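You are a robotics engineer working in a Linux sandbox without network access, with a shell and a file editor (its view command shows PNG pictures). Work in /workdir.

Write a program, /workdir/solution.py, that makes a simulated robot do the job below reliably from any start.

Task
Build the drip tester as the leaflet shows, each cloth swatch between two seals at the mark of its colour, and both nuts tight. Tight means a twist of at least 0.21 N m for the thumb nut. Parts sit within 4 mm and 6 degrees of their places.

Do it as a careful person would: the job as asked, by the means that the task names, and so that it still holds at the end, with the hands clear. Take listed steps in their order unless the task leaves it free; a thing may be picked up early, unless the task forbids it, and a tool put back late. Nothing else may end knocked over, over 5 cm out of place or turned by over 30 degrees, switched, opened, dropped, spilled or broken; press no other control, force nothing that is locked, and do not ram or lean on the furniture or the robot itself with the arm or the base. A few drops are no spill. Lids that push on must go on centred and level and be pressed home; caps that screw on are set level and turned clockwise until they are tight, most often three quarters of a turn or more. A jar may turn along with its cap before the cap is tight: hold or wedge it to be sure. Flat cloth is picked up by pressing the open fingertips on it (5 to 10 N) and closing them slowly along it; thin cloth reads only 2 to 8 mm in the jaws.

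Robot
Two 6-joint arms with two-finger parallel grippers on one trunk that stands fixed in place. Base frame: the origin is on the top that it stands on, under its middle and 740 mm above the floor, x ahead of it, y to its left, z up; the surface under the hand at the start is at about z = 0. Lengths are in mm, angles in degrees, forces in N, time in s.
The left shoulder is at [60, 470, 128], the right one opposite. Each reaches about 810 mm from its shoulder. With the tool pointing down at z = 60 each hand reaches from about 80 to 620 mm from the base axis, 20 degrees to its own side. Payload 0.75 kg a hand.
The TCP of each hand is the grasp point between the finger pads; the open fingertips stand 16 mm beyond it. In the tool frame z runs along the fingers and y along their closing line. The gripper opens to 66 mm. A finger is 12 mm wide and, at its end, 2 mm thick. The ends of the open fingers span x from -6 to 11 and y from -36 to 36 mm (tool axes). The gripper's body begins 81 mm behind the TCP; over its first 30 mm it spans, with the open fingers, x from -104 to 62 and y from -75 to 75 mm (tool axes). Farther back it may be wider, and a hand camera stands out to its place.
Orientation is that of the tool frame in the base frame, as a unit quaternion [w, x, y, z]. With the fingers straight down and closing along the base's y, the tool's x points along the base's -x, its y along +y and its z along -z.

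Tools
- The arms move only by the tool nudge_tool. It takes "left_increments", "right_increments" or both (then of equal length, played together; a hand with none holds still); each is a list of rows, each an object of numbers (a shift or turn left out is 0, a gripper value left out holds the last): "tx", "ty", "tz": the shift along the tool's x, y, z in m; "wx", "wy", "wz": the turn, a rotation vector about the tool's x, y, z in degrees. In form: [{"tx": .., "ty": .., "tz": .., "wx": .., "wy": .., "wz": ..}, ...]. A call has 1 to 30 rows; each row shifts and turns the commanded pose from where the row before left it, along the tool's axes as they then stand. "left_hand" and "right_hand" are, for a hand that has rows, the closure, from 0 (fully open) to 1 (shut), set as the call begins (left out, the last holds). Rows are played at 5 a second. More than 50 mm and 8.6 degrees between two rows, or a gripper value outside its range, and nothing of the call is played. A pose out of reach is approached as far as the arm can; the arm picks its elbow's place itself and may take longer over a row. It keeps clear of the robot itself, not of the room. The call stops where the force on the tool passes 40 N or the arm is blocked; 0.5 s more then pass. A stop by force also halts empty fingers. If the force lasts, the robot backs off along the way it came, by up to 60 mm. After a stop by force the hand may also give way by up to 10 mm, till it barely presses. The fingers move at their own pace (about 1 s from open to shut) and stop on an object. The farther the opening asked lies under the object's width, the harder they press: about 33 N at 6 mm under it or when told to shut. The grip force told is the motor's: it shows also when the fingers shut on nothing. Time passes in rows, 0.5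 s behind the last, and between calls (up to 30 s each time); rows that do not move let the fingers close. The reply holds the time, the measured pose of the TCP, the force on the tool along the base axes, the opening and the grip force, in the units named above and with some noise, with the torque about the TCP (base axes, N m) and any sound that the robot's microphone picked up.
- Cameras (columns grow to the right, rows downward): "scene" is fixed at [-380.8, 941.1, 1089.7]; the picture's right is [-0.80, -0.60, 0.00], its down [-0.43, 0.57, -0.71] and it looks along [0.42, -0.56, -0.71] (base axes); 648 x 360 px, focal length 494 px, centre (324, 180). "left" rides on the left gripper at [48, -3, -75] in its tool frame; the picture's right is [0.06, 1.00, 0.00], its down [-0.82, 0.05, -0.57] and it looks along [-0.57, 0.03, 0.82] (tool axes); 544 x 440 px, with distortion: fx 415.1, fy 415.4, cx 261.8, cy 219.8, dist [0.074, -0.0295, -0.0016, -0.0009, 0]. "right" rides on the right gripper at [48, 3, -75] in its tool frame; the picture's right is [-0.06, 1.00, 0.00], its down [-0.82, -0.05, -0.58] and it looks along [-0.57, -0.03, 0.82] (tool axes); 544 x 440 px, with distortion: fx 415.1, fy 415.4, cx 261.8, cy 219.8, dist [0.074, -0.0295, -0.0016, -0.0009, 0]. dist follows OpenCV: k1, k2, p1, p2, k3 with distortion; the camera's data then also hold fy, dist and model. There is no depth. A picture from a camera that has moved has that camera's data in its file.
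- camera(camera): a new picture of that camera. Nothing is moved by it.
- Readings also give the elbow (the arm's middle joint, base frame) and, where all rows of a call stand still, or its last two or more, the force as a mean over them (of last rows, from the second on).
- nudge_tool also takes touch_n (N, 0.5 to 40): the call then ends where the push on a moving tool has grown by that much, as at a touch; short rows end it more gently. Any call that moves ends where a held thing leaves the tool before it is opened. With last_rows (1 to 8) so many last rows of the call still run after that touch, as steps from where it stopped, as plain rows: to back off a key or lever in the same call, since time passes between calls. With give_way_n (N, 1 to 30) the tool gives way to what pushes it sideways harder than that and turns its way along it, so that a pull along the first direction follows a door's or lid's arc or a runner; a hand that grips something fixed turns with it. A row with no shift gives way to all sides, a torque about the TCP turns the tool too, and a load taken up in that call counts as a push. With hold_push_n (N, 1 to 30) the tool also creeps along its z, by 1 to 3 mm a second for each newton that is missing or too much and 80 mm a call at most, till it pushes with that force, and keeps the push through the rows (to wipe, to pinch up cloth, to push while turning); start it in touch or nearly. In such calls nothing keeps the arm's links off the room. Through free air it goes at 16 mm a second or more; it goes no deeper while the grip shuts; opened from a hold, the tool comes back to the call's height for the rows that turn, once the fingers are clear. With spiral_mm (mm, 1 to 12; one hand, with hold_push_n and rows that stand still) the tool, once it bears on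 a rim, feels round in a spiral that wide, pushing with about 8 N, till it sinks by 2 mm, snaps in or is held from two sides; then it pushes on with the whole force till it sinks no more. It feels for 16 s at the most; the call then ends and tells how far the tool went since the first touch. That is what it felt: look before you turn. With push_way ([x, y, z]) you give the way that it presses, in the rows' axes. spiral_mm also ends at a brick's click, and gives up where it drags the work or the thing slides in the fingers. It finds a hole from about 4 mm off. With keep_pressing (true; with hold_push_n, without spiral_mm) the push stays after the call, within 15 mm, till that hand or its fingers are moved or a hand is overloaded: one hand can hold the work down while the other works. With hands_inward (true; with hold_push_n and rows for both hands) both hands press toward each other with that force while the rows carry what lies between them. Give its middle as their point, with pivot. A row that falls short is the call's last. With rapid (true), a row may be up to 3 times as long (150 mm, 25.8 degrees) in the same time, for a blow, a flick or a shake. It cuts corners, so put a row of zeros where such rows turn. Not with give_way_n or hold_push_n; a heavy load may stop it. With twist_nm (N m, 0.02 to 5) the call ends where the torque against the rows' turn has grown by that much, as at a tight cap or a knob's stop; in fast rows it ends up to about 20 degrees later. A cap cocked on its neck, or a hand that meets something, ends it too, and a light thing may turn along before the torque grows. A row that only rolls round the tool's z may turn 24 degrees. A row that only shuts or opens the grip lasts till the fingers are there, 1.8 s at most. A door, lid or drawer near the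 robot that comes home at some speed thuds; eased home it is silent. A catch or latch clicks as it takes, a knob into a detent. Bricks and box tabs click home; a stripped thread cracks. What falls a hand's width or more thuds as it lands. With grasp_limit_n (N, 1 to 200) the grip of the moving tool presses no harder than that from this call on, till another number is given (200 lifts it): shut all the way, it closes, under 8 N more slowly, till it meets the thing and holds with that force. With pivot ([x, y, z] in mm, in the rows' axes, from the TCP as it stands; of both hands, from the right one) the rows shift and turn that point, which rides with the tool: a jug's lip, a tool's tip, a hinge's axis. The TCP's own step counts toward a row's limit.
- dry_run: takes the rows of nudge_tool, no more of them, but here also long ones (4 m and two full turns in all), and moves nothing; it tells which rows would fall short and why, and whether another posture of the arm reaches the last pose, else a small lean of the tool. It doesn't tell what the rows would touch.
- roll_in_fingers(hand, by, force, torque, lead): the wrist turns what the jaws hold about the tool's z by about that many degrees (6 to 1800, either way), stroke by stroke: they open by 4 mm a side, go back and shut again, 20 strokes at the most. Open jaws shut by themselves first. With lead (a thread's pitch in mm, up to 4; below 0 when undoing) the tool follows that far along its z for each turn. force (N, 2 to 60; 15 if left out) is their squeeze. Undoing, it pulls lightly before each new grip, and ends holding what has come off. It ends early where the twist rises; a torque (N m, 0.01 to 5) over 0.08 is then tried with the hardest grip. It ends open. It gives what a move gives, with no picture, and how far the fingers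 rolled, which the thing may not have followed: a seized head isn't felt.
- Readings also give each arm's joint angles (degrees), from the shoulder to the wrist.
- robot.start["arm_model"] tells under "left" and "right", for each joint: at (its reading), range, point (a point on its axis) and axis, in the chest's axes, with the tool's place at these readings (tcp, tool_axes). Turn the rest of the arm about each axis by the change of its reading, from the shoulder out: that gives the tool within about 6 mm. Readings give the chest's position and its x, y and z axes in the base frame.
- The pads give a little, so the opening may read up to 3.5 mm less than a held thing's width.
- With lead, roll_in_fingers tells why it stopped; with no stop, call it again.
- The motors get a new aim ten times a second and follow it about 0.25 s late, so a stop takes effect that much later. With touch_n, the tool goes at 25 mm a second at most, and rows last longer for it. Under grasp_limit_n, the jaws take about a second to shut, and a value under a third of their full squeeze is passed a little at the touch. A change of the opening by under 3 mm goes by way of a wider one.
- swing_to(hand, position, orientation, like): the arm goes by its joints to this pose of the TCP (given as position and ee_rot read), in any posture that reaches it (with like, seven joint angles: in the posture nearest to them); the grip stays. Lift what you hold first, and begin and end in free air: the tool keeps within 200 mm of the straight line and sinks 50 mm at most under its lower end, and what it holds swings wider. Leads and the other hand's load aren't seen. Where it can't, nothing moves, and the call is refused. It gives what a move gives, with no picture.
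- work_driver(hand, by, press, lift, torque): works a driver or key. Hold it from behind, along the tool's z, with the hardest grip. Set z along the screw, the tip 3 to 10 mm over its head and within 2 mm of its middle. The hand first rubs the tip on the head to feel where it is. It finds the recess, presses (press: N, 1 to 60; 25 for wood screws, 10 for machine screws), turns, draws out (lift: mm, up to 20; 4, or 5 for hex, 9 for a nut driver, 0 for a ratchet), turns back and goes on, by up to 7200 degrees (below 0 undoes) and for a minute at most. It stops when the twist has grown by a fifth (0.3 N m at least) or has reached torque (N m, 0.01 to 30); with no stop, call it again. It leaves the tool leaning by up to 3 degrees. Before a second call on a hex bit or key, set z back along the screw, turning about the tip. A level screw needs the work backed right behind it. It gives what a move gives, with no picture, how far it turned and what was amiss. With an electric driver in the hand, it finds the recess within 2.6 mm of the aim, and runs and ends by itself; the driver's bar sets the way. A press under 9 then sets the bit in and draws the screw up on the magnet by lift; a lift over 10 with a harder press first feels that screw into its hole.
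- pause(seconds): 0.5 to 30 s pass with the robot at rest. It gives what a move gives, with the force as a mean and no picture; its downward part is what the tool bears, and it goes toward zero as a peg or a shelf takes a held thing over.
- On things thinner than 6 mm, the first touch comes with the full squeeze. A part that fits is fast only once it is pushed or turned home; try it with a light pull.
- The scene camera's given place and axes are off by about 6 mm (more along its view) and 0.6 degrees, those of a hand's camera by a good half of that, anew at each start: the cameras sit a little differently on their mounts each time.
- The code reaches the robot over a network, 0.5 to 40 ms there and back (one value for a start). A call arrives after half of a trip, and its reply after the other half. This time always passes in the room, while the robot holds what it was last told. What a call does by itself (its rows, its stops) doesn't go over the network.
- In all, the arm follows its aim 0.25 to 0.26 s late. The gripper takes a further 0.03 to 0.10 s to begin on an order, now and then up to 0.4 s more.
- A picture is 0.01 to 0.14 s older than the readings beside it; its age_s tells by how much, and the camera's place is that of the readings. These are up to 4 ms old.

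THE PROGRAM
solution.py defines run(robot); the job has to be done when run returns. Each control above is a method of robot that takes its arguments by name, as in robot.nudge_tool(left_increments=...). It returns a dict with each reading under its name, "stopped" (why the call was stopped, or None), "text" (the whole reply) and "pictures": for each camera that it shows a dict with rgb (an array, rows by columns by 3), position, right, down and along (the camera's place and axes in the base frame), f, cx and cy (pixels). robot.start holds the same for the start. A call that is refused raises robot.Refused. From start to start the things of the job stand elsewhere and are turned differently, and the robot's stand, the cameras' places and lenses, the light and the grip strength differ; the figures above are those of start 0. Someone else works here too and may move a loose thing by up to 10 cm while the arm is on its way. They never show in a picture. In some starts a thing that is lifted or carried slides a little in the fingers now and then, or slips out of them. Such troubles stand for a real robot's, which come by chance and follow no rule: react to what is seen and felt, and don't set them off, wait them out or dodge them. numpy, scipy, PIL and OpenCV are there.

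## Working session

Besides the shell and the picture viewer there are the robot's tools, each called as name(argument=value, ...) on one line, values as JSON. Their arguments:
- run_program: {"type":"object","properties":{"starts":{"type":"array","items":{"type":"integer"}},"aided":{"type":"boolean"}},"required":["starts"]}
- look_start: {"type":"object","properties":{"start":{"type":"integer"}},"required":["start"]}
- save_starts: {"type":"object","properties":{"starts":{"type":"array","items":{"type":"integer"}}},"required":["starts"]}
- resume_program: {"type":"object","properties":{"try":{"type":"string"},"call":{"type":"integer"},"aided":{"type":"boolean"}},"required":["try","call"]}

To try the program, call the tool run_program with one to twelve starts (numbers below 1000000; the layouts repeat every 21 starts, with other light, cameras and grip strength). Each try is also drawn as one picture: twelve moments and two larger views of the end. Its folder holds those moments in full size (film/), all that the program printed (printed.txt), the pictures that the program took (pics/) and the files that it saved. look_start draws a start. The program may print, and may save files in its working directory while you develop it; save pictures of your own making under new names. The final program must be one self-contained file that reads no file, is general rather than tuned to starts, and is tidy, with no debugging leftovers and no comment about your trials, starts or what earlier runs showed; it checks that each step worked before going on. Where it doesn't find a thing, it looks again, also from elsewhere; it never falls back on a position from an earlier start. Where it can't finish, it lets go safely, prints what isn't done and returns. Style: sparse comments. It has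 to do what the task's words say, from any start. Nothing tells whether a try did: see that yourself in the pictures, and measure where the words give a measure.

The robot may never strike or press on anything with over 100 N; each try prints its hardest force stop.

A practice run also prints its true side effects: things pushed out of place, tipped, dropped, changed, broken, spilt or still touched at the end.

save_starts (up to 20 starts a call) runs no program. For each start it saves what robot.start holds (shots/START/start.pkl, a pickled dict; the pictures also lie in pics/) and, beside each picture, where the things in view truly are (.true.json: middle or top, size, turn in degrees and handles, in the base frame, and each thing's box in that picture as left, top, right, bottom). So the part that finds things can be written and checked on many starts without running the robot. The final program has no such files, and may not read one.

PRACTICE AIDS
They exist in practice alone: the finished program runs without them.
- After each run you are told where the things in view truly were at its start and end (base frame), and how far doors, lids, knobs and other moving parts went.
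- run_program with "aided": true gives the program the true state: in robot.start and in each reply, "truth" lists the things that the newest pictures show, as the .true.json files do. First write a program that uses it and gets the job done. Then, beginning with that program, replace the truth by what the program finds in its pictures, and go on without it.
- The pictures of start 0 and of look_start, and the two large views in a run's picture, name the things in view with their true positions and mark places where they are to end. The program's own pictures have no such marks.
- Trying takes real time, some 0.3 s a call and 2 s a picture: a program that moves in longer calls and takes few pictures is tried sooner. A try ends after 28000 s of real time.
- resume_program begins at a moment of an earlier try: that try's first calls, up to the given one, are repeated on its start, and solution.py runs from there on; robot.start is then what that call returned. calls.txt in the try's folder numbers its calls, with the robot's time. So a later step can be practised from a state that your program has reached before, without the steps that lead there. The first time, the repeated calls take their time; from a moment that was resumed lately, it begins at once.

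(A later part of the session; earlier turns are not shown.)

```bash
cd /workdir && cat src/e_world.py
```

```text
# ------------------------------------------------------------------- world

LEANS = (15, 35)


def on_sight(eye, point, height):
    """Where the line from the eye through a point has this height."""
    return eye + (point - eye) * (eye[2] - height) / (eye[2] - point[2])


class World:
    """The things that have been seen so far."""

    def __init__(self):
        self.belief, self.things, self.spare, self.table = Belief(), [], None, None
        self.surveyed, self.wariness, self.failed = False, 0.0, []

    def all_of(self, kind):
        return [thing for thing in self.things if thing.kind is kind]

    def missing(self):
        return [kind for kind in KINDS if sum(not thing.lost for thing in self.all_of(kind)) < kind.count]

    def astray(self, kind):
        """Whether a part of this kind has gone, and may now lie anyhow and on anything."""
        return self.surveyed and kind.width > 0 and any(thing.lost for thing in self.all_of(kind))

    def scene(self, view, first=None):
        shown = [first] * (first is not None) + [
            t for t in self.things if t is not first and (not t.root.lost or first and t.root is first.root)]
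        return [(thing.kind.shape, thing.pose) for thing in shown] + view.arm.fingers() + FIXTURES + [(self.table, frame())]

    def edges(self, view, thing):
        """The edges that a thing shows, with those of all that is built on it, in its own frame."""
        pieces = []
        for member in [thing] + [t for t in self.things if t.root is thing and t is not thing]:
            points, tangents, sides = visible_edges(view, view.arm.camera, self.scene(view, member))
            relative = inv(thing.pose) @ member.pose
            pieces.append((apply(relative, points), tangents @ relative[:3, :3].T, sides))
        return [np.vstack(piece) for piece in zip(*pieces)]

    def insight(self, view, q, thing):
        """How much of a thing's outline, in its worst direction, the camera would see at these joint readings."""
        before, view.arm.q = view.arm.q, q
        _, tangents, sides = self.edges(view, thing)
        view.arm.q = before
        level = tangents[DISTINCT[tuple(sides.T)], :2]
        return np.linalg.eigvalsh(level.T @ level)[0]

    def calibrate(self, arm, views):
        """Finds the table's colour and, from the fingers' outline, how the camera sits on its mount."""
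        colours = np.vstack([view.image[::6, ::6].reshape(-1, 3) for view in views])
        warm = (colours[:, 1] > 70) & (colours[:, 0] > 1.12 * colours[:, 2])
        arm.table = table_colour(colours, np.median(colours[warm if warm.mean() > 0.2 else ...], axis=0))
        blend = copy.copy(views[0])
        blend.image = np.median([view.image for view in views], axis=0)
        blend.grade(arm.table)
        pieces = [line(*(FINGER_OUTLINE[[k, k + 1]] + [0, views[0].width / 2, 0])[::side] * [1, side, 1], spacing)
                  for side in ENDS for k, spacing in ((0, 1.5), (2, 0.7), (3, 1.5))]
        points, tangents = (np.vstack(a) for a in zip(*pieces))
        edges = points, tangents, np.tile([MIRROR, BLACK], (len(points), 1))
        fingers = Thing(self.belief, None)
        fingers.put(arm, frame(), frame(), np.zeros(6))
        trials = []
        for depth in (0, -5, 5, -10, 10, -15, 15):
            self.belief.x[arm.mount] = [0, 0, depth, 0, 0, 0]
            fit = Fit(blend, fingers)
            fit.slide(edges)
            fit.settle(edges)
            fit.settle(edges)
            trials.append((fit.agreement - 0.005 * abs(depth), fit, self.belief.x))
            fit.reject()
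        _, fit, found = max(trials, key=lambda trial: trial[0])
        self.belief.x = found
        if fit.agreement > 0.5:
            fit.accept()
        else:
            self.belief.x[arm.mount] = 0

    def see(self, view, sought=()):
        """Brings the belief up to date with a picture, and looks for what is sought or missing."""
        arm = view.arm
        arm.q, arm.width = view.q, view.width
        arm.age()
        arm.table = (arm.table + table_colour(view.image[::6, ::6].reshape(-1, 3), arm.table)) / 2
        view.grade(arm.table)
        for thing in self.things:
            thing.agreement = None
            self.belief.loosen(thing.slot, self.freedom(thing) * (0.12 if thing is arm.held else 0.015 + 0.4 * (thing.kind is LEAFLET)))
        camera = arm.camera
        shown = {thing: view.shows(view.project(camera, apply(thing.pose, thing.kind.shape.cloud))).sum()
                 / norm(thing.pose[:3, 3] - camera[:3, 3]) for thing in self.things if not thing.root.lost}
        for thing in sorted(shown, key=lambda t: (t is not arm.held, t.kind is LEAFLET, t.root is not t, -shown[t])):
            if shown[thing] and not thing.root.lost and norm(thing.pose[:3, 3] - camera[:3, 3]) < 650 + thing.kind.high[0]:
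                self.track(view, thing)
        self.discover(view, [kind for kind in KINDS if kind in sought or kind in self.missing()])
        view.suits = None

    def freedom(self, thing):
        """How far a thing may have been knocked, along and about the axes of its anchor."""
        turn = 0 if thing.kind.round else 1
        if isinstance(thing.parent, Hand):
            return np.array([4, 0.7, 4, 1.5, 8, 2])
        if thing.parent:
            return np.array([2, 2, 1.5, 1.5, 1.5, turn])
        if thing.askew or thing.kind is FUNNEL:
            return np.array([6, 6, 3, 5, 5, 6])
        return np.array([6, 6, 0, 0, 0, 3 * turn])

    def match(self, view, thing, edges):
        fit = Fit(view, thing, alone=thing.kind is LEAFLET)
        before = view.project(view.arm.camera, apply(thing.pose, edges[0]))
        fit.slide(edges)
        fit.settle(edges)
        if np.abs(view.project(view.arm.camera, apply(thing.pose, edges[0])) - before).max() > 5:
            fit.settle(self.edges(view, thing))
        return fit

    def track(self, view, thing):
        """Fits a thing where it is believed to be; only a clearly better fit may move it farther."""
        edges = self.edges(view, thing)
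        if DISTINCT[tuple(edges[2].T)].sum() < 8:
            return
        fit = self.match(view, thing, edges)
        tight = fit.agreement if fit.count >= 8 and fit.surprise() < 5 else 0
        if tight >= 0.85:
            return fit.accept()
        found, cov = self.belief.x, self.belief.cov.copy()
        large = not (thing.kind.round or thing.parent)
        for leeway in (1, 5) if large else (1,):
            fit.reject()
            self.belief.loosen(thing.slot, self.freedom(thing) * leeway)
            loose = self.match(view, thing, edges)
            telling = loose.count >= 50 and loose.agreement >= 0.75 and loose.vagueness() < 2 if large else loose.count >= 14
            if telling and loose.agreement >= max(0.6, tight + 0.12):
                return loose.accept()
        self.belief.x, self.belief.cov = found, cov
        if tight >= 0.5:
            return fit.accept()
        fit.reject()
        thing.agreement = fit.agreement
        near = np.median(norm(apply(thing.pose, edges[0]) - view.arm.camera[:3, 3], axis=1)) < 500
        if not thing.parent and near and fit.agreement < 0.3:
            thing.lost = bool(fit.count >= (60 if large else 20) or fit.count >= 14 and self.filling(view, thing) < 0.25)

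    def unexplained(self, view):
        """The pixels that should show the bare table, and those that don't look as they should."""
        camera, (width, height) = view.arm.camera, view.size
        pixels = np.mgrid[1.5:width:4, 1.5:height:4].T
        ranges, materials, _ = cast(self.scene(view), camera[:3, 3], view.rays(camera, pixels.reshape(-1, 2)))
        expected = cv2.resize(np.where(ranges < 700, materials, VAGUE).reshape(pixels.shape[:2]).astype(np.uint8),
                              (width, height), interpolation=cv2.INTER_NEAREST)
        odd = (np.take_along_axis(view.suits, expected[None], 0)[0] < 128).astype(np.uint8)
        return (cv2.erode((expected == TABLE).astype(np.uint8), np.ones((5, 5))) > 0,
                cv2.morphologyEx(odd, cv2.MORPH_OPEN, np.ones((5, 5))) > 0)

    def discover(self, view, kinds):
        bare, odd = self.unexplained(view) if kinds else (None, None)
        for kind in kinds:
            while kind.round or kind in self.missing():
                where = bare | odd if self.astray(kind) else bare
                if not any(self.adopt(view, kind, seeds) for seeds in self.candidates(view, kind, where)):
                    break
                bare, odd = self.unexplained(view)

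    def candidates(self, view, kind, where):
        """For each patch of the kind's colour, poses from which to start a fit."""
        eye, size, astray = view.arm.camera[:3, 3], kind.high - kind.low, self.astray(kind)
        patches = cv2.morphologyEx(((view.suits[kind.colour] > 128) & where).astype(np.uint8), cv2.MORPH_OPEN, np.ones((2, 2)))
        _, labels, stats, _ = cv2.connectedComponentsWithStats(cv2.morphologyEx(patches, cv2.MORPH_CLOSE, np.ones((3, 3))))
        by_table = cv2.dilate(view.suits[TABLE], np.ones((7, 7))) > 200

        def dropped(mask, height):
            return view.dropped(np.argwhere(mask)[:, ::-1], height)

        for label in 1 + np.argsort(-stats[1:, cv2.CC_STAT_AREA])[:8]:
            if stats[label, cv2.CC_STAT_AREA] < 25:
                break
            patch = labels == label
            level = kind.middle(0) if kind.round else 7 * (kind is not LEAFLET)
            middle = dropped(patch, level).mean(0)
            area = stats[label, cv2.CC_STAT_AREA] * (norm(middle - eye) / view.lens[0, 0])**2
            if area < 0.15 * min(size[0] * size[1], 40000) or area > (4 + 4 * astray) * size[0] * max(size[1:]):
                continue
            if kind.round:
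                yield self.round_seeds(view, kind, middle)
            else:
                yield [seed for floor in ((0, 10, 25, 50, 80, 110) if astray else (0,)) for seed in self.straight_seeds(
                    kind, on_sight(eye, middle, level + floor), dropped(patch & by_table, level + floor), floor)]

    def floors(self, view, kind, middle, rise):
        """The heights of the surfaces that may bear a thing whose middle, `rise` above them, is seen at `middle`."""
        heights, above = np.arange(4, 280, 4), 1e5 * UP
        rays = (on_sight(view.arm.camera[:3, 3], middle, heights[:, None, None] + rise)
                + circle(0, 0, 0.4 * kind.width, 0)[0][::3] - above)
        scene = [(thing.kind.shape, thing.pose) for thing in self.things if not thing.root.lost and not isinstance(thing.parent, Hand)]
        rays /= norm(rays, axis=2, keepdims=True)
        tops = (above[2] + rays[..., 2] * cast(scene, above, rays.reshape(-1, 3))[0].reshape(rays.shape[:2])).max(1)
        return list(tops[np.abs(tops - heights) <= 2])

    def round_seeds(self, view, kind, middle):
        seeds, astray = [], self.astray(kind)
        for tipped in (0, *kind.rests, *LEANS) if astray else (0, *kind.rests[:kind is FUNNEL]):
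            lying, rise, sigma = 0 < tipped < 180, kind.middle(tipped), 5 + 0.15 * kind.height
            others = self.floors(view, kind, middle, rise) if astray else [SEAL.height] * (kind is FUNNEL and not tipped)
            for floor in [0, *others]:
                free = bool(floor or tipped or kind is FUNNEL)
                place = on_sight(view.arm.camera[:3, 3], middle, floor + rise) - rise * UP
                sigmas = [sigma, sigma, 2.5 * free, (2 + 3 * astray) * free, (4 + 3 * astray) * free, 10 * lying]
                seeds += [(frame(place, rot_z(yaw)), kind.resting(tipped), sigmas)
                          for yaw in range(0, 360, 20 if tipped in kind.rests else 60)[:None if lying else 1]]
        return seeds

    def straight_seeds(self, kind, middle, rim, floor):
        """Lays a long side of the kind along the straightest stretches of the patch's rim."""
        seeds = []
        for _ in range(2):
            if len(rim) < 20:
                break
            normals = np.array([rot_z(angle)[1] for angle in range(0, 180, 2)])
            levels = ((rim - middle) @ normals.T / 4).round()
            tallies = [np.unique(column, return_counts=True) for column in levels.T]
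            best = np.argmax([counts.max() for _, counts in tallies])
            on_line = np.abs(levels[:, best] - tallies[best][0][tallies[best][1].argmax()]) < 1.5
            inward = normals[best] * np.sign((middle - rim[on_line].mean(0)) @ normals[best])
            along = rim[on_line] @ np.cross(inward, UP)
            centre = (rim[on_line][along.argmin()] + rim[on_line][along.argmax()]) / 2 - kind.low[1] * inward
            sigma = max(2 * kind.high[0] - np.ptp(along), 0) / 5 + 5
            sigmas = [sigma, 5, 10, 8, 6, 3] if floor else [sigma, 5, 0, 0, 0, 3]
            seeds += [(frame([*centre[:2], floor], rot_z(heading(inward) - 90 + flip)), frame(), sigmas)
                      for flip in ((0, 180) if kind is BASE else (0,))]
            rim = rim[~on_line]
        return seeds

    def adopt(self, view, kind, seeds):
        """Takes the best of the seeds for a thing of this kind, if the picture bears it out."""
        if not seeds:
            return False
        lost = [thing for thing in self.all_of(kind) if thing.lost]
        self.spare = self.spare or Thing(self.belief, kind)
        thing = min(lost, key=lambda t: norm(t.pose[:3, 3] - seeds[0][0][:3, 3])) if lost else self.spare
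        thing.kind = kind
        before = self.belief.x.copy(), self.belief.cov.copy(), thing.anchor, thing.offset
        trials = []
        for anchor, offset, sigmas in seeds:
            thing.put(None, anchor, offset, np.multiply(sigmas, [1, 1, 0, 0, 0, 0]))
            trials.append((self.slid(view, thing), thing.hinge, offset, sigmas))
        fits = []
        trials.sort(key=lambda trial: -trial[0] - 0.1 * (not trial[3][2]))
        for score, anchor, offset, sigmas in trials[:6 if self.astray(kind) else 3]:
            if score > 0.3:
                thing.put(None, anchor, offset, np.maximum(sigmas, [15, 15, 0, 0, 0, 0]))
                fit = self.settled(view, thing)
                if fit.agreement >= 0.7 and self.convincing(view, fit):
                    fits.append((fit.agreement + 0.05 * (not sigmas[2]), thing.hinge, offset, sigmas))
        if fits:
            _, anchor, offset, sigmas = max(fits, key=lambda fit: fit[0])
            thing.put(None, anchor, offset, np.multiply(sigmas, [0, 0, 1, 1, 1, 4]) + [60, 60, 0, 0, 0, 0])
            thing.askew = thing.askew or bool(sigmas[2])
            self.settled(view, thing, alone=kind is LEAFLET).accept()
            if thing is self.spare:
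                self.things.append(thing)
                self.spare = None
            return True
        self.belief.x, self.belief.cov, thing.anchor, thing.offset = before
        return False

    def slid(self, view, thing):
        edges = visible_edges(view, view.arm.camera, [(thing.kind.shape, thing.pose), (self.table, frame())], everywhere=True)
        return Fit(view, thing, alone=True).slide(edges)

    def settled(self, view, thing, alone=True):
        fit = Fit(view, thing, alone)
        if thing.kind.round or not alone:
            fit.unsettled = fit.spread * 1e-4
        for _ in range(1 + alone):
            fit.settle(self.edges(view, thing))
        return fit

    def convincing(self, view, fit):
        thing, kind = fit.thing, fit.thing.kind
        scenes = self.scene(view, thing), [(kind.shape, thing.pose), (self.table, frame())]
        seen, whole = (len(visible_edges(view, view.arm.camera, scene, scene is scenes[1])[0]) for scene in scenes)
        needed = 0.1 if kind is LEAFLET else 0.6 if kind.round and not self.astray(kind) else 0.35
        centre = apply(thing.pose, kind.shape.centre)
        crowded = not self.astray(kind) and any(outside(other.kind.planes, apply(inv(other.pose), [centre]))[0] < -3
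                                                for other in self.things if not other.lost and not other.parent)
        reach = min(norm(centre - shoulder) for shoulder in SHOULDER.values())
        placed = self.on_table(centre, 25) and (thing.pose[0, 1] > 0.8 if kind is LEAFLET else reach < 650)
        return (placed and not crowded and fit.count >= 12 and seen > (needed + self.wariness) * whole
                and fit.vagueness() < 3.5 and self.filling(view, thing) > 0.5 + self.wariness)

    def filling(self, view, thing):
        """How well the pixels that the thing covers have its colours."""
        camera = view.arm.camera
        corners = np.clip(view.project(camera, apply(thing.pose, thing.kind.shape.cloud)), BORDER, view.size - BORDER)
        pixels = np.stack(np.meshgrid(*np.linspace(corners.min(0), corners.max(0), 24).T), -1).reshape(-1, 2)
        _, materials, owners = cast(self.scene(view, thing), camera[:3, 3], view.rays(camera, pixels))
        own = (owners == 0) & (materials != MIRROR)
        return view.suit(materials[own], pixels[own]).sum() / max(own.sum(), 1)

    def on_table(self, points, margin):
        return outside(self.table.prisms[0][0], np.atleast_2d(points) * [1, 1, 0] - 100 * UP).max() < -margin

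    def survey(self, views):
        """Finds the table's outline, then what is on it."""
        corners = []
        for view in views:
            view.arm.q = view.q
            view.grade(view.arm.table)
            bare = cv2.erode((view.suits[TABLE] > 240).astype(np.uint8), np.ones((5, 5)))
            _, labels, stats, _ = cv2.connectedComponentsWithStats(bare)
            pixels = np.argwhere((bare > 0) & (stats[labels, cv2.CC_STAT_AREA] > 8000))[::7, ::-1]
            spots = view.dropped(pixels, 0)
            corners.append(spots[norm(spots - view.arm.camera[:3, 3], axis=1) < 700])
            view.suits = None
        outline = cv2.boxPoints(cv2.minAreaRect(np.vstack(corners)[:, :2].astype(np.float32)))
        self.table = convex(np.array([[x, y, z] for x, y in outline for z in (-200, -0.05)]), TABLE)
        for self.wariness, order in ((0.2, 1), (0.1, -1), (0.0, 1)):
            for view in views[::order]:
                self.see(view, KINDS)
                for thing in self.things:
                    thing.support += 0 if thing.agreement is None else thing.agreement - 0.65
                self.things = [thing for thing in self.things if thing.support > -1.5]
        found = sorted((thing for thing in self.things if not thing.lost), key=lambda thing: -thing.support)
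        self.things = [thing for kind in KINDS for thing in [t for t in found if t.kind is kind][:kind.count]]
        self.surveyed = True
```

```bash
cd /workdir && cat src/f_arm.py src/g_plan.py
```

```text
# --------------------------------------------------------------------- arm

class Trouble(Exception):
    """A step did not work."""


class Defeat(Exception):
    """The job can't be finished."""


class Arm(Hand):
    """Moves a hand to true poses in spite of the give and the friction in its joints.

    A joint comes to rest short of its aim by its sag and its play; both are learnt from move to move.
    """

    SAG = np.array([0, 0.17, 0.2, 0, 0, 0])
    PLAY = np.array([0.3, 0.55, 0.5, 0.12, 0.12, 0.25])
    DRIFT = np.array([[0.04, 0.3, 0.35, 0.03, 0.1, 0.03], [0.05, 0.08, 0.08, 0.02, 0.02, 0.03]]).T
    SCATTER = np.array([0.08, 0.09, 0.09, 0.2, 0.2, 0.25])

    def __init__(self, robot, belief, name):
        super().__init__(belief, name)
        self.robot, self.stopped, self.verdicts = robot, None, {}
        self.lag, self.lag_cov = np.c_[np.zeros(6), self.PLAY], np.zeros((6, 2, 2))
        self.doubt_lag(1.5)
        self.read(robot.start)
        self.forget_aim()

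    def read(self, reply):
        w, x, y, z = reply[f"{self.name}_ee_rot"]
        q = inverse(self.name, frame(reply[f"{self.name}_position"], Rotation.from_quat([x, y, z, w]).as_matrix()))
        told = np.delete(reply[f"{self.name}_joint angles"], 2)
        self.q = q if q is not None and np.abs(q - told).max() < 1 else told
        self.width, self.force = reply[f"{self.name}_grip_width"], np.array(reply[f"{self.name}_force"])
        self.stopped = reply.get("stopped") or ("out of reach" if "out of reach" in reply.get("text", "") else None)

    def aim_for(self, q, way=0):
        return q - self.SAG * gravity(self.name, q) + self.lag[:, 0] + way * self.lag[:, 1]

    def doubt_lag(self, share):
        self.lag_cov += (share * self.DRIFT[..., None])**2 * np.eye(2)

    def learn_lag(self, way, scatter):
        rates = np.c_[np.ones(6), way] * np.abs(way)[:, None]
        shared = np.einsum("jab,jb->ja", self.lag_cov, rates)
        gain = shared / ((shared * rates).sum(1) + scatter**2)[:, None]
        self.lag = self.lag + gain * np.clip(self.aim - self.aim_for(self.q, way), -0.8, 0.8)[:, None]
        self.lag[:, 1] = np.clip(self.lag[:, 1], 0.3 * self.PLAY, 1.8 * self.PLAY)
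        self.lag_cov = self.lag_cov - gain[:, :, None] * shared[:, None]

    def forget_aim(self):
        self.aim, self.aim_known = self.aim_for(self.q), False

    def renew_aim(self):
        """After a stop the robot's own aim is unknown; a swing to where the hand is sets it."""
        aim = self.aim_for(self.q)
        pose = forward(self.name, aim)
        x, y, z, w = Rotation.from_matrix(pose[:3, :3]).as_quat()
        try:
            self.read(self.robot.swing_to(hand=self.name, position=pose[:3, 3].tolist(), orientation=[w, x, y, z],
                                          like=np.insert(aim, 2, 0).tolist()))
        except self.robot.Refused:
            return
        self.aim, self.aim_known = aim, not self.stopped

    def rows(self, steps):
        return {f"{self.name}_increments": [dict(zip(("tx", "ty", "tz", "wx", "wy", "wz"), step.tolist()))
                                            for step in steps * np.repeat([1e-3, 1], 3)]}

    def steps_through(self, aims):
        poses = [forward(self.name, q) for q in [self.aim, *aims]]
        return np.array([step_between(a, b) for a, b in zip(poses, poses[1:])])

    def allowed(self, pose):
        """Whether the robot lets the hand come this close to its own body."""
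        inward = min((SHOULDER[self.name] - pose[:3, 3]) * [1, 1, 0], -pose[:3, 3] * [1, 1, 0], key=norm)
        if norm(inward) > 225:
            return True
        key = (*(pose[:3, 3] / 6).round(), *(pose[:3, :3].ravel() * 12).round())
        if key not in self.verdicts:
            low = self.joints_for(shifted(pose, 4 * inward / norm(inward) - 2 * UP))
            if low is None:
                return False
            aims = [*np.linspace(self.aim, low - [0, 10, 0, 0, 0, 0], 5)[1:], self.aim_for(low)]
            self.verdicts[key] = "row 5" not in self.robot.dry_run(**self.rows(self.steps_through(aims)))["text"]
        return self.verdicts[key]

    def send(self, steps, **options):
        for first in range(0, len(steps), 30):
            try:
                self.read(self.robot.nudge_tool(**self.rows(steps[first:first + 30]), **options))
            except self.robot.Refused as refusal:
                self.stopped = str(refusal)
            if self.stopped:
                return self.forget_aim()

    def steer(self, aims, **options):
        steps, self.aim = self.steps_through(aims), aims[-1]
        self.send(steps, **options)
        if np.abs(self.aim - self.q).max() > 6:
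            self.forget_aim()
        if self.held and not self.grips(self.held.kind):
            raise Trouble(f"the {self.held.kind.name} slipped out of the fingers")
        if self.stopped:
            raise Trouble(f"the {self.name} arm was stopped: {self.stopped}")

    def follow(self, path, stride=45.0, touching=False, **options):
        """Goes through these joint readings, and eases into the last."""

        def between(start, end):
            poses = [forward(self.name, q) for q in np.linspace(start, end, 5)]
            steps = np.array([step_between(a, b) for a, b in zip(poses, poses[1:])])
            count = 4 * max(norm(steps[:, :3], axis=1).max() / stride, norm(steps[:, 3:], axis=1).max() / 7.8)
            return list(np.linspace(start, end, int(count) + 2)[1:])

        aims, at, way, before = [self.aim], self.q, np.zeros(6), self.q
        for goal in path:
            moving = np.abs(goal - at) > 0.04
            way = np.where(moving, np.sign(goal - at), way)
            start, end = (np.where(moving, self.aim_for(q, way), aims[-1]) for q in (at, goal))
            if len(aims) == 1 and np.abs(start - self.aim)[:3].max() > 0.3:
                aims += between(self.aim, start)
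            aims += between(aims[-1], end)
            at = goal
        if norm(aims[-1] - aims[-2]) > 1.5:
            aims[-1:] = [aims[-2] + share * (aims[-1] - aims[-2]) for share in (0.6, 0.9, 1)]
        self.steer(aims[1:], **options)
        self.doubt_lag(0.1 + min(norm(at - before) / 40, 1))
        if self.aim_known and not touching:
            self.learn_lag(way, self.SCATTER * (1 + stride / 30 + 2 * ~moving))

    def straight(self, pose, stride=12.0, touching=False):
        start = self.pose
        count = int(norm(pose[:3, 3] - start[:3, 3]) / 30) + 1
        path = [self.joints_for(stepped(start, k / count * step_between(start, pose))) for k in range(1, count + 1)]
        if any(goal is None for goal in path):
            raise Trouble("out of reach")
        self.follow(path, stride, touching)

    def roll(self, to, rate, width, **options):
        """Sets the jaws, then turns the last joint; tells whether the twist ended the turn."""
        by = SIDE[self.name] * (to - self.aim[5])
        count = int(abs(by) / rate) + 1
        self.aim = np.r_[self.aim[:5], to]
        self.send(np.outer([0] * 3 + [by / count] * count, np.eye(6)[5]), **self.closure(width), **options)
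        if self.stopped and "torque" not in self.stopped:
            raise Trouble(f"the {self.name} arm was stopped: {self.stopped}")
        return bool(self.stopped)

    def relax(self):
        """Stops pressing on whatever the hand touches."""
        self.steer([self.aim_for(self.q)])

    def miss(self, pose, point):
        """How far a point of the tool must still shift, and the tool turn, in base axes."""
        now = self.pose
        return np.r_[apply(pose, point) - apply(now, point), rotvec(pose[:3, :3] @ now[:3, :3].T)]

    def settle(self, pose, point, tolerances, tries=3):
        for _ in range(tries):
            if norm(self.miss(pose, point) / tolerances) < 1:
                break
            self.straight(pose, stride=5)

    def closure(self, width):
        return {f"{self.name}_hand": float(np.clip(1 - width / (OPEN + 0.6), 0, 1) * (width < OPEN))}

    def jaws(self, width):
        self.send(np.zeros((1, 6)), **self.closure(width))
        self.doubt_lag(0.5)

    def grips(self, kind):
        return -5 < self.width - kind.width < 2.5

    @property
    def load(self):
        """The kind of the held thing and its pose in the tool frame, or None."""
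        return self.held and (self.held.kind, inv(self.pose) @ self.held.pose)

    def picture(self):
        return View(self.robot.camera(camera=self.name)["pictures"][self.name], self)

# ---------------------------------------------------------------- planning

def box(x, y, z):
    return np.array(list(itertools.product(x, y, z)), float)


FINGER_CORNERS = np.vstack([box((-4, 10), (0, 3), [16]), box((-16, 21), (0, 20), [-25]), box((-24, 30), (0, 24), (-55, -78))])
BODY_CORNERS = [box((-28, 30), (-76, 76), (-125, -78)), box((20, 66), (-14, 14), (-94, -68)),
                box((-106, -28), (-24, 24), (-148, -100)), box((-36, 36), (-36, 36), (-235, -125))]
FINGER_PLANES, BODY_PLANES = hull(FINGER_CORNERS), [hull(corners) for corners in BODY_CORNERS]
PAD = np.array([2.0, 0, 10])
HOVER, LIFT = 30.0, 25.0


def grasp(kind, pose, tilt):
    """A thing's pose in the tool frame when it is held at this tilt, with the fingertips clear of its support."""
    lean = (abs(tilt) - tipping(pose)) * DEG
    height = apply(pose, kind.grip * UP)[2] - apply(pose, kind.shape.points)[:, 2].min()
    short = max(0, 1.2 + 6 * np.cos(lean) + 8 * abs(np.sin(lean)) - height) / max(np.cos(lean), 0.5)
    return frame(PAD * [kind is not NUT, 1, 1] + short * UP) @ inv(tool_pose(kind.grip * UP, 0, tilt))


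def backed(pose, by):
    return pose @ frame(-by * UP)


def overlap(kind, relative):
    """How far the tool must back off for the fingertips to be clear of the thing."""
    return 16 - apply(relative, kind.shape.points[np.abs(kind.shape.points[:, 0]) < 30])[:, 2].min()


def shadow_gap(kind, pose, points):
    """The least gap between a thing and these points, as seen from above."""
    sides = ConvexHull(apply(pose, kind.shape.points)[:, :2]).equations
    points = points[norm(points[:, :2] - pose[:2, 3], axis=1) < 260]
    return (sides[:, :2] @ points[:, :2].T + sides[:, 2:]).max(0).min(initial=200)


class Room:
    """Points on everything that a hand has to keep clear of."""

    def __init__(self, world, without=()):
        placed = [(t.kind.shape, t.pose) for t in world.things if t not in without and not isinstance(t.parent, Hand)]
        self.cloud = np.vstack([apply(pose, shape.cloud) for shape, pose in placed + FIXTURES])
        self.failed = world.failed

    def bad_record(self, pose):
        """How often a step has failed with the hand in much this pose."""
        return sum(norm(step_between(pose, other) / np.repeat([25, 14], 3)) < 1 for other in self.failed)

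    def clearance(self, arm, pose, q, width, load=None):
        """The least gap to the fingers, the rest of the arm or a load, given as (kind, pose in the tool frame)."""
        tips = apply(pose, np.vstack([FINGER_CORNERS + [0, width / 2, 0], FINGER_CORNERS * [1, -1, 1] - [0, width / 2, 0]]))
        lowest = tips[:, 2].min()
        local = (self.cloud - pose[:3, 3]) @ pose[:3, :3]
        near = norm(local + 90 * UP, axis=1) < 260
        gaps = [lowest + 30 * (lowest > 0), apply(pose, np.vstack(BODY_CORNERS))[:, 2].min() - 12]
        if near.any():
            gaps += [outside(planes, local[near]).min() - 5 for planes in BODY_PLANES]
            beside = local[near & (self.cloud[:, 2] > lowest - 0.6 - 30 * (load is not None))]
            if len(beside):
                gaps.append(outside(FINGER_PLANES, np.c_[beside[:, 0], np.abs(beside[:, 1]) - width / 2, beside[:, 2]]).min())
            if load:
                gaps += [outside(load[0].planes, apply(inv(load[1]), local[near])).min(),
                         apply(pose @ load[1], load[0].shape.points)[:, 2].min()]
        elbow, wrist = chain(arm.name, q)[2][2:4]
        high = self.cloud[(self.cloud[:, 2] > 100) & (norm(self.cloud[:, :2] - SHOULDER[arm.name][:2], axis=1) > 110)]
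        shares = np.clip((high - elbow) @ (wrist - elbow) / FOREARM**2, 0, 1)
        return min(*gaps, norm(high - elbow - np.outer(shares, wrist - elbow), axis=1).min() - 45)

    def admits(self, arm, pose, gap):
        q = arm.joints_for(pose)
        return strain(q) is not None and self.clearance(arm, pose, q, arm.width, arm.load) > gap and arm.allowed(pose)

    def gap_around(self, kind, pose, above=-1.0):
        return shadow_gap(kind, pose, self.cloud[self.cloud[:, 2] > above])


def strain(q):
    """How awkward a posture is; None if it can't be had with room to spare."""
    if q is None or q[2] < 32 or np.any(q < JOINT_MIN + 8) or np.any(q > JOINT_MAX - 6) or q[4] < 12:
        return None
    return max(0, 55 - q[2]) / 15 + (q[3] / 60)**2 + (q[5] / 130)**2 + max(0, 30 - q[4]) / 15


def best_turn(arm, room, kind, relative, pose, rise, width):
    """The cheapest way (cost, turn about the thing's axis) for the hand to hold a thing at `pose`.

    The hand has to back off from there, and to lift the thing by `rise`.
    """
    ways = []
    away = overlap(kind, relative) + HOVER
    for turn in np.arange(0, 360, 15 if kind.round else 180) + heading(pose[2]) * kind.round * (tipping(pose) > 5):
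        tool = pose @ frame(rotation=rot_z(turn)) @ inv(relative)
        if abs(tool[2, 1]) > 0.2 or tool[2, 2] > 0.05:
            continue
        poses = [tool, shifted(tool, rise * UP), backed(tool, away), shifted(tool, rise / 2 * UP), backed(tool, away / 2)]
        joints = [arm.joints_for(p) for p in poses[:3]]
        strains = [strain(q) for q in joints]
        if None not in strains:
            cost = max(strains) + 10 * abs(tool[2, 1]) + 1.5 * room.bad_record(tool)
            ways.append((cost, turn, poses, joints + joints[:2]))
    best = (np.inf, None)
    for cost, turn, poses, joints in sorted(ways, key=lambda way: way[0]):
        if cost >= best[0]:
            break
        gap = np.inf
        for p, q in zip(poses, joints):
            gap = min(gap, room.clearance(arm, p, q, width))
            if gap < 0.8:
                break
        else:
            cost += max(0, 12 / (gap + 1) - 1)
            if cost < best[0] and arm.allowed(poses[0]) and arm.allowed(poses[2]):
                best = (cost, turn)
    return best


def seat_turn(arm, room, seat):
    return best_turn(arm, room, *arm.load, seat.pose, seat.depth + LIFT, arm.held.kind.width + 5)


def fouls_gripper(kind, relative):
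    return min(outside(planes, apply(relative, kind.shape.cloud)).min() for planes in BODY_PLANES) < 5


Transfer = collections.namedtuple("Transfer", "cost arm relative turn", defaults=(np.inf, None, None, None))


def cheapest(ways):
    return min(ways, key=lambda way: way[0])


def best_transfer(arms, room, kind, start, seat):
    """The cheapest way to take a thing from the pose `start` to a seat in one go."""
    best = Transfer()
    if kind.height < 10 and room.gap_around(kind, start, above=kind.height + 2) < 1:
        return best
    tilts = list(enumerate(kind.tilts))
    if seat.support is None or seat.support.kind is BLOCK:
        leans = {tilt: max(abs(abs(tilt) - tipping(pose)) for pose in (start, seat.pose)) for tilt in range(-170, 180, 10)}
        tilts = sorted((abs(lean - 8) / 12 + (tilt < 0), tilt) for tilt, lean in leans.items() if lean < 62)
    for penalty, tilt in tilts:
        relative = grasp(kind, start, tilt)
        for arm in arms if penalty < best.cost and not fouls_gripper(kind, relative) else ():
            cost, turn = best_turn(arm, room, kind, relative, start, LIFT, kind.opening)
            if cost + penalty < best.cost:
                cost += penalty + best_turn(arm, room, kind, relative, seat.pose, seat.depth + LIFT, kind.width + 5)[0]
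                best = cheapest([best, Transfer(cost, arm, relative, turn)])
    return best


def route(arm, room, goal):
    """Joint readings that lead to `goal` over everything."""
    load = arm.load

    def raised(q, height, pull):
        pose = arm.pose_at(q)
        outward = (pose[:3, 3] - SHOULDER[arm.name]) * [1, 1, 0]
        for share in np.linspace(min(pull, max(0, 1 - 230 / norm(outward))), 0.6, 12):
            found = arm.joints_for(shifted(pose, max(0, height - pose[2, 3]) * UP - share * outward))
            if strain(found) is not None:
                return found
        return q

    def gap(a, b):
        count = int(np.abs(b - a) @ [9, 9, 7, 3, 3, 2] / 25) + 2
        return min(room.clearance(arm, arm.pose_at(q), q, arm.width, load) for q in np.linspace(a, b, count))

    ends = [arm.q, goal]
    wanted = [min(22, gap(q, q) - 3) for q in ends]
    far = norm(arm.pose_at(goal)[:2, 3] - arm.pose[:2, 3]) > 90
    hang = -apply(arm.pose @ load[1], load[0].shape.points)[:, 2].min() + arm.pose[2, 3] if load else 16
    best = (-np.inf, None)
    for pull, height in itertools.product((0, 0.2, 0.4), (150 * far + hang + np.arange(0, 250, 50))):
        up, over = (raised(q, height, pull) for q in ends)
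        gaps = np.array([gap(arm.q, up), gap(up, over), gap(over, goal)])
        margins = np.array([wanted[0], 22 if far else max(*wanted, 8), wanted[1]])
        least = ((gaps - margins) / np.clip(margins - 3, 6, None)).min()
        best = max(best, (least, [up, over, goal]), key=lambda way: way[0])
        if least >= 0:
            break
    if best[0] < -1:
        raise Trouble("no free way")
    return best[1]
```

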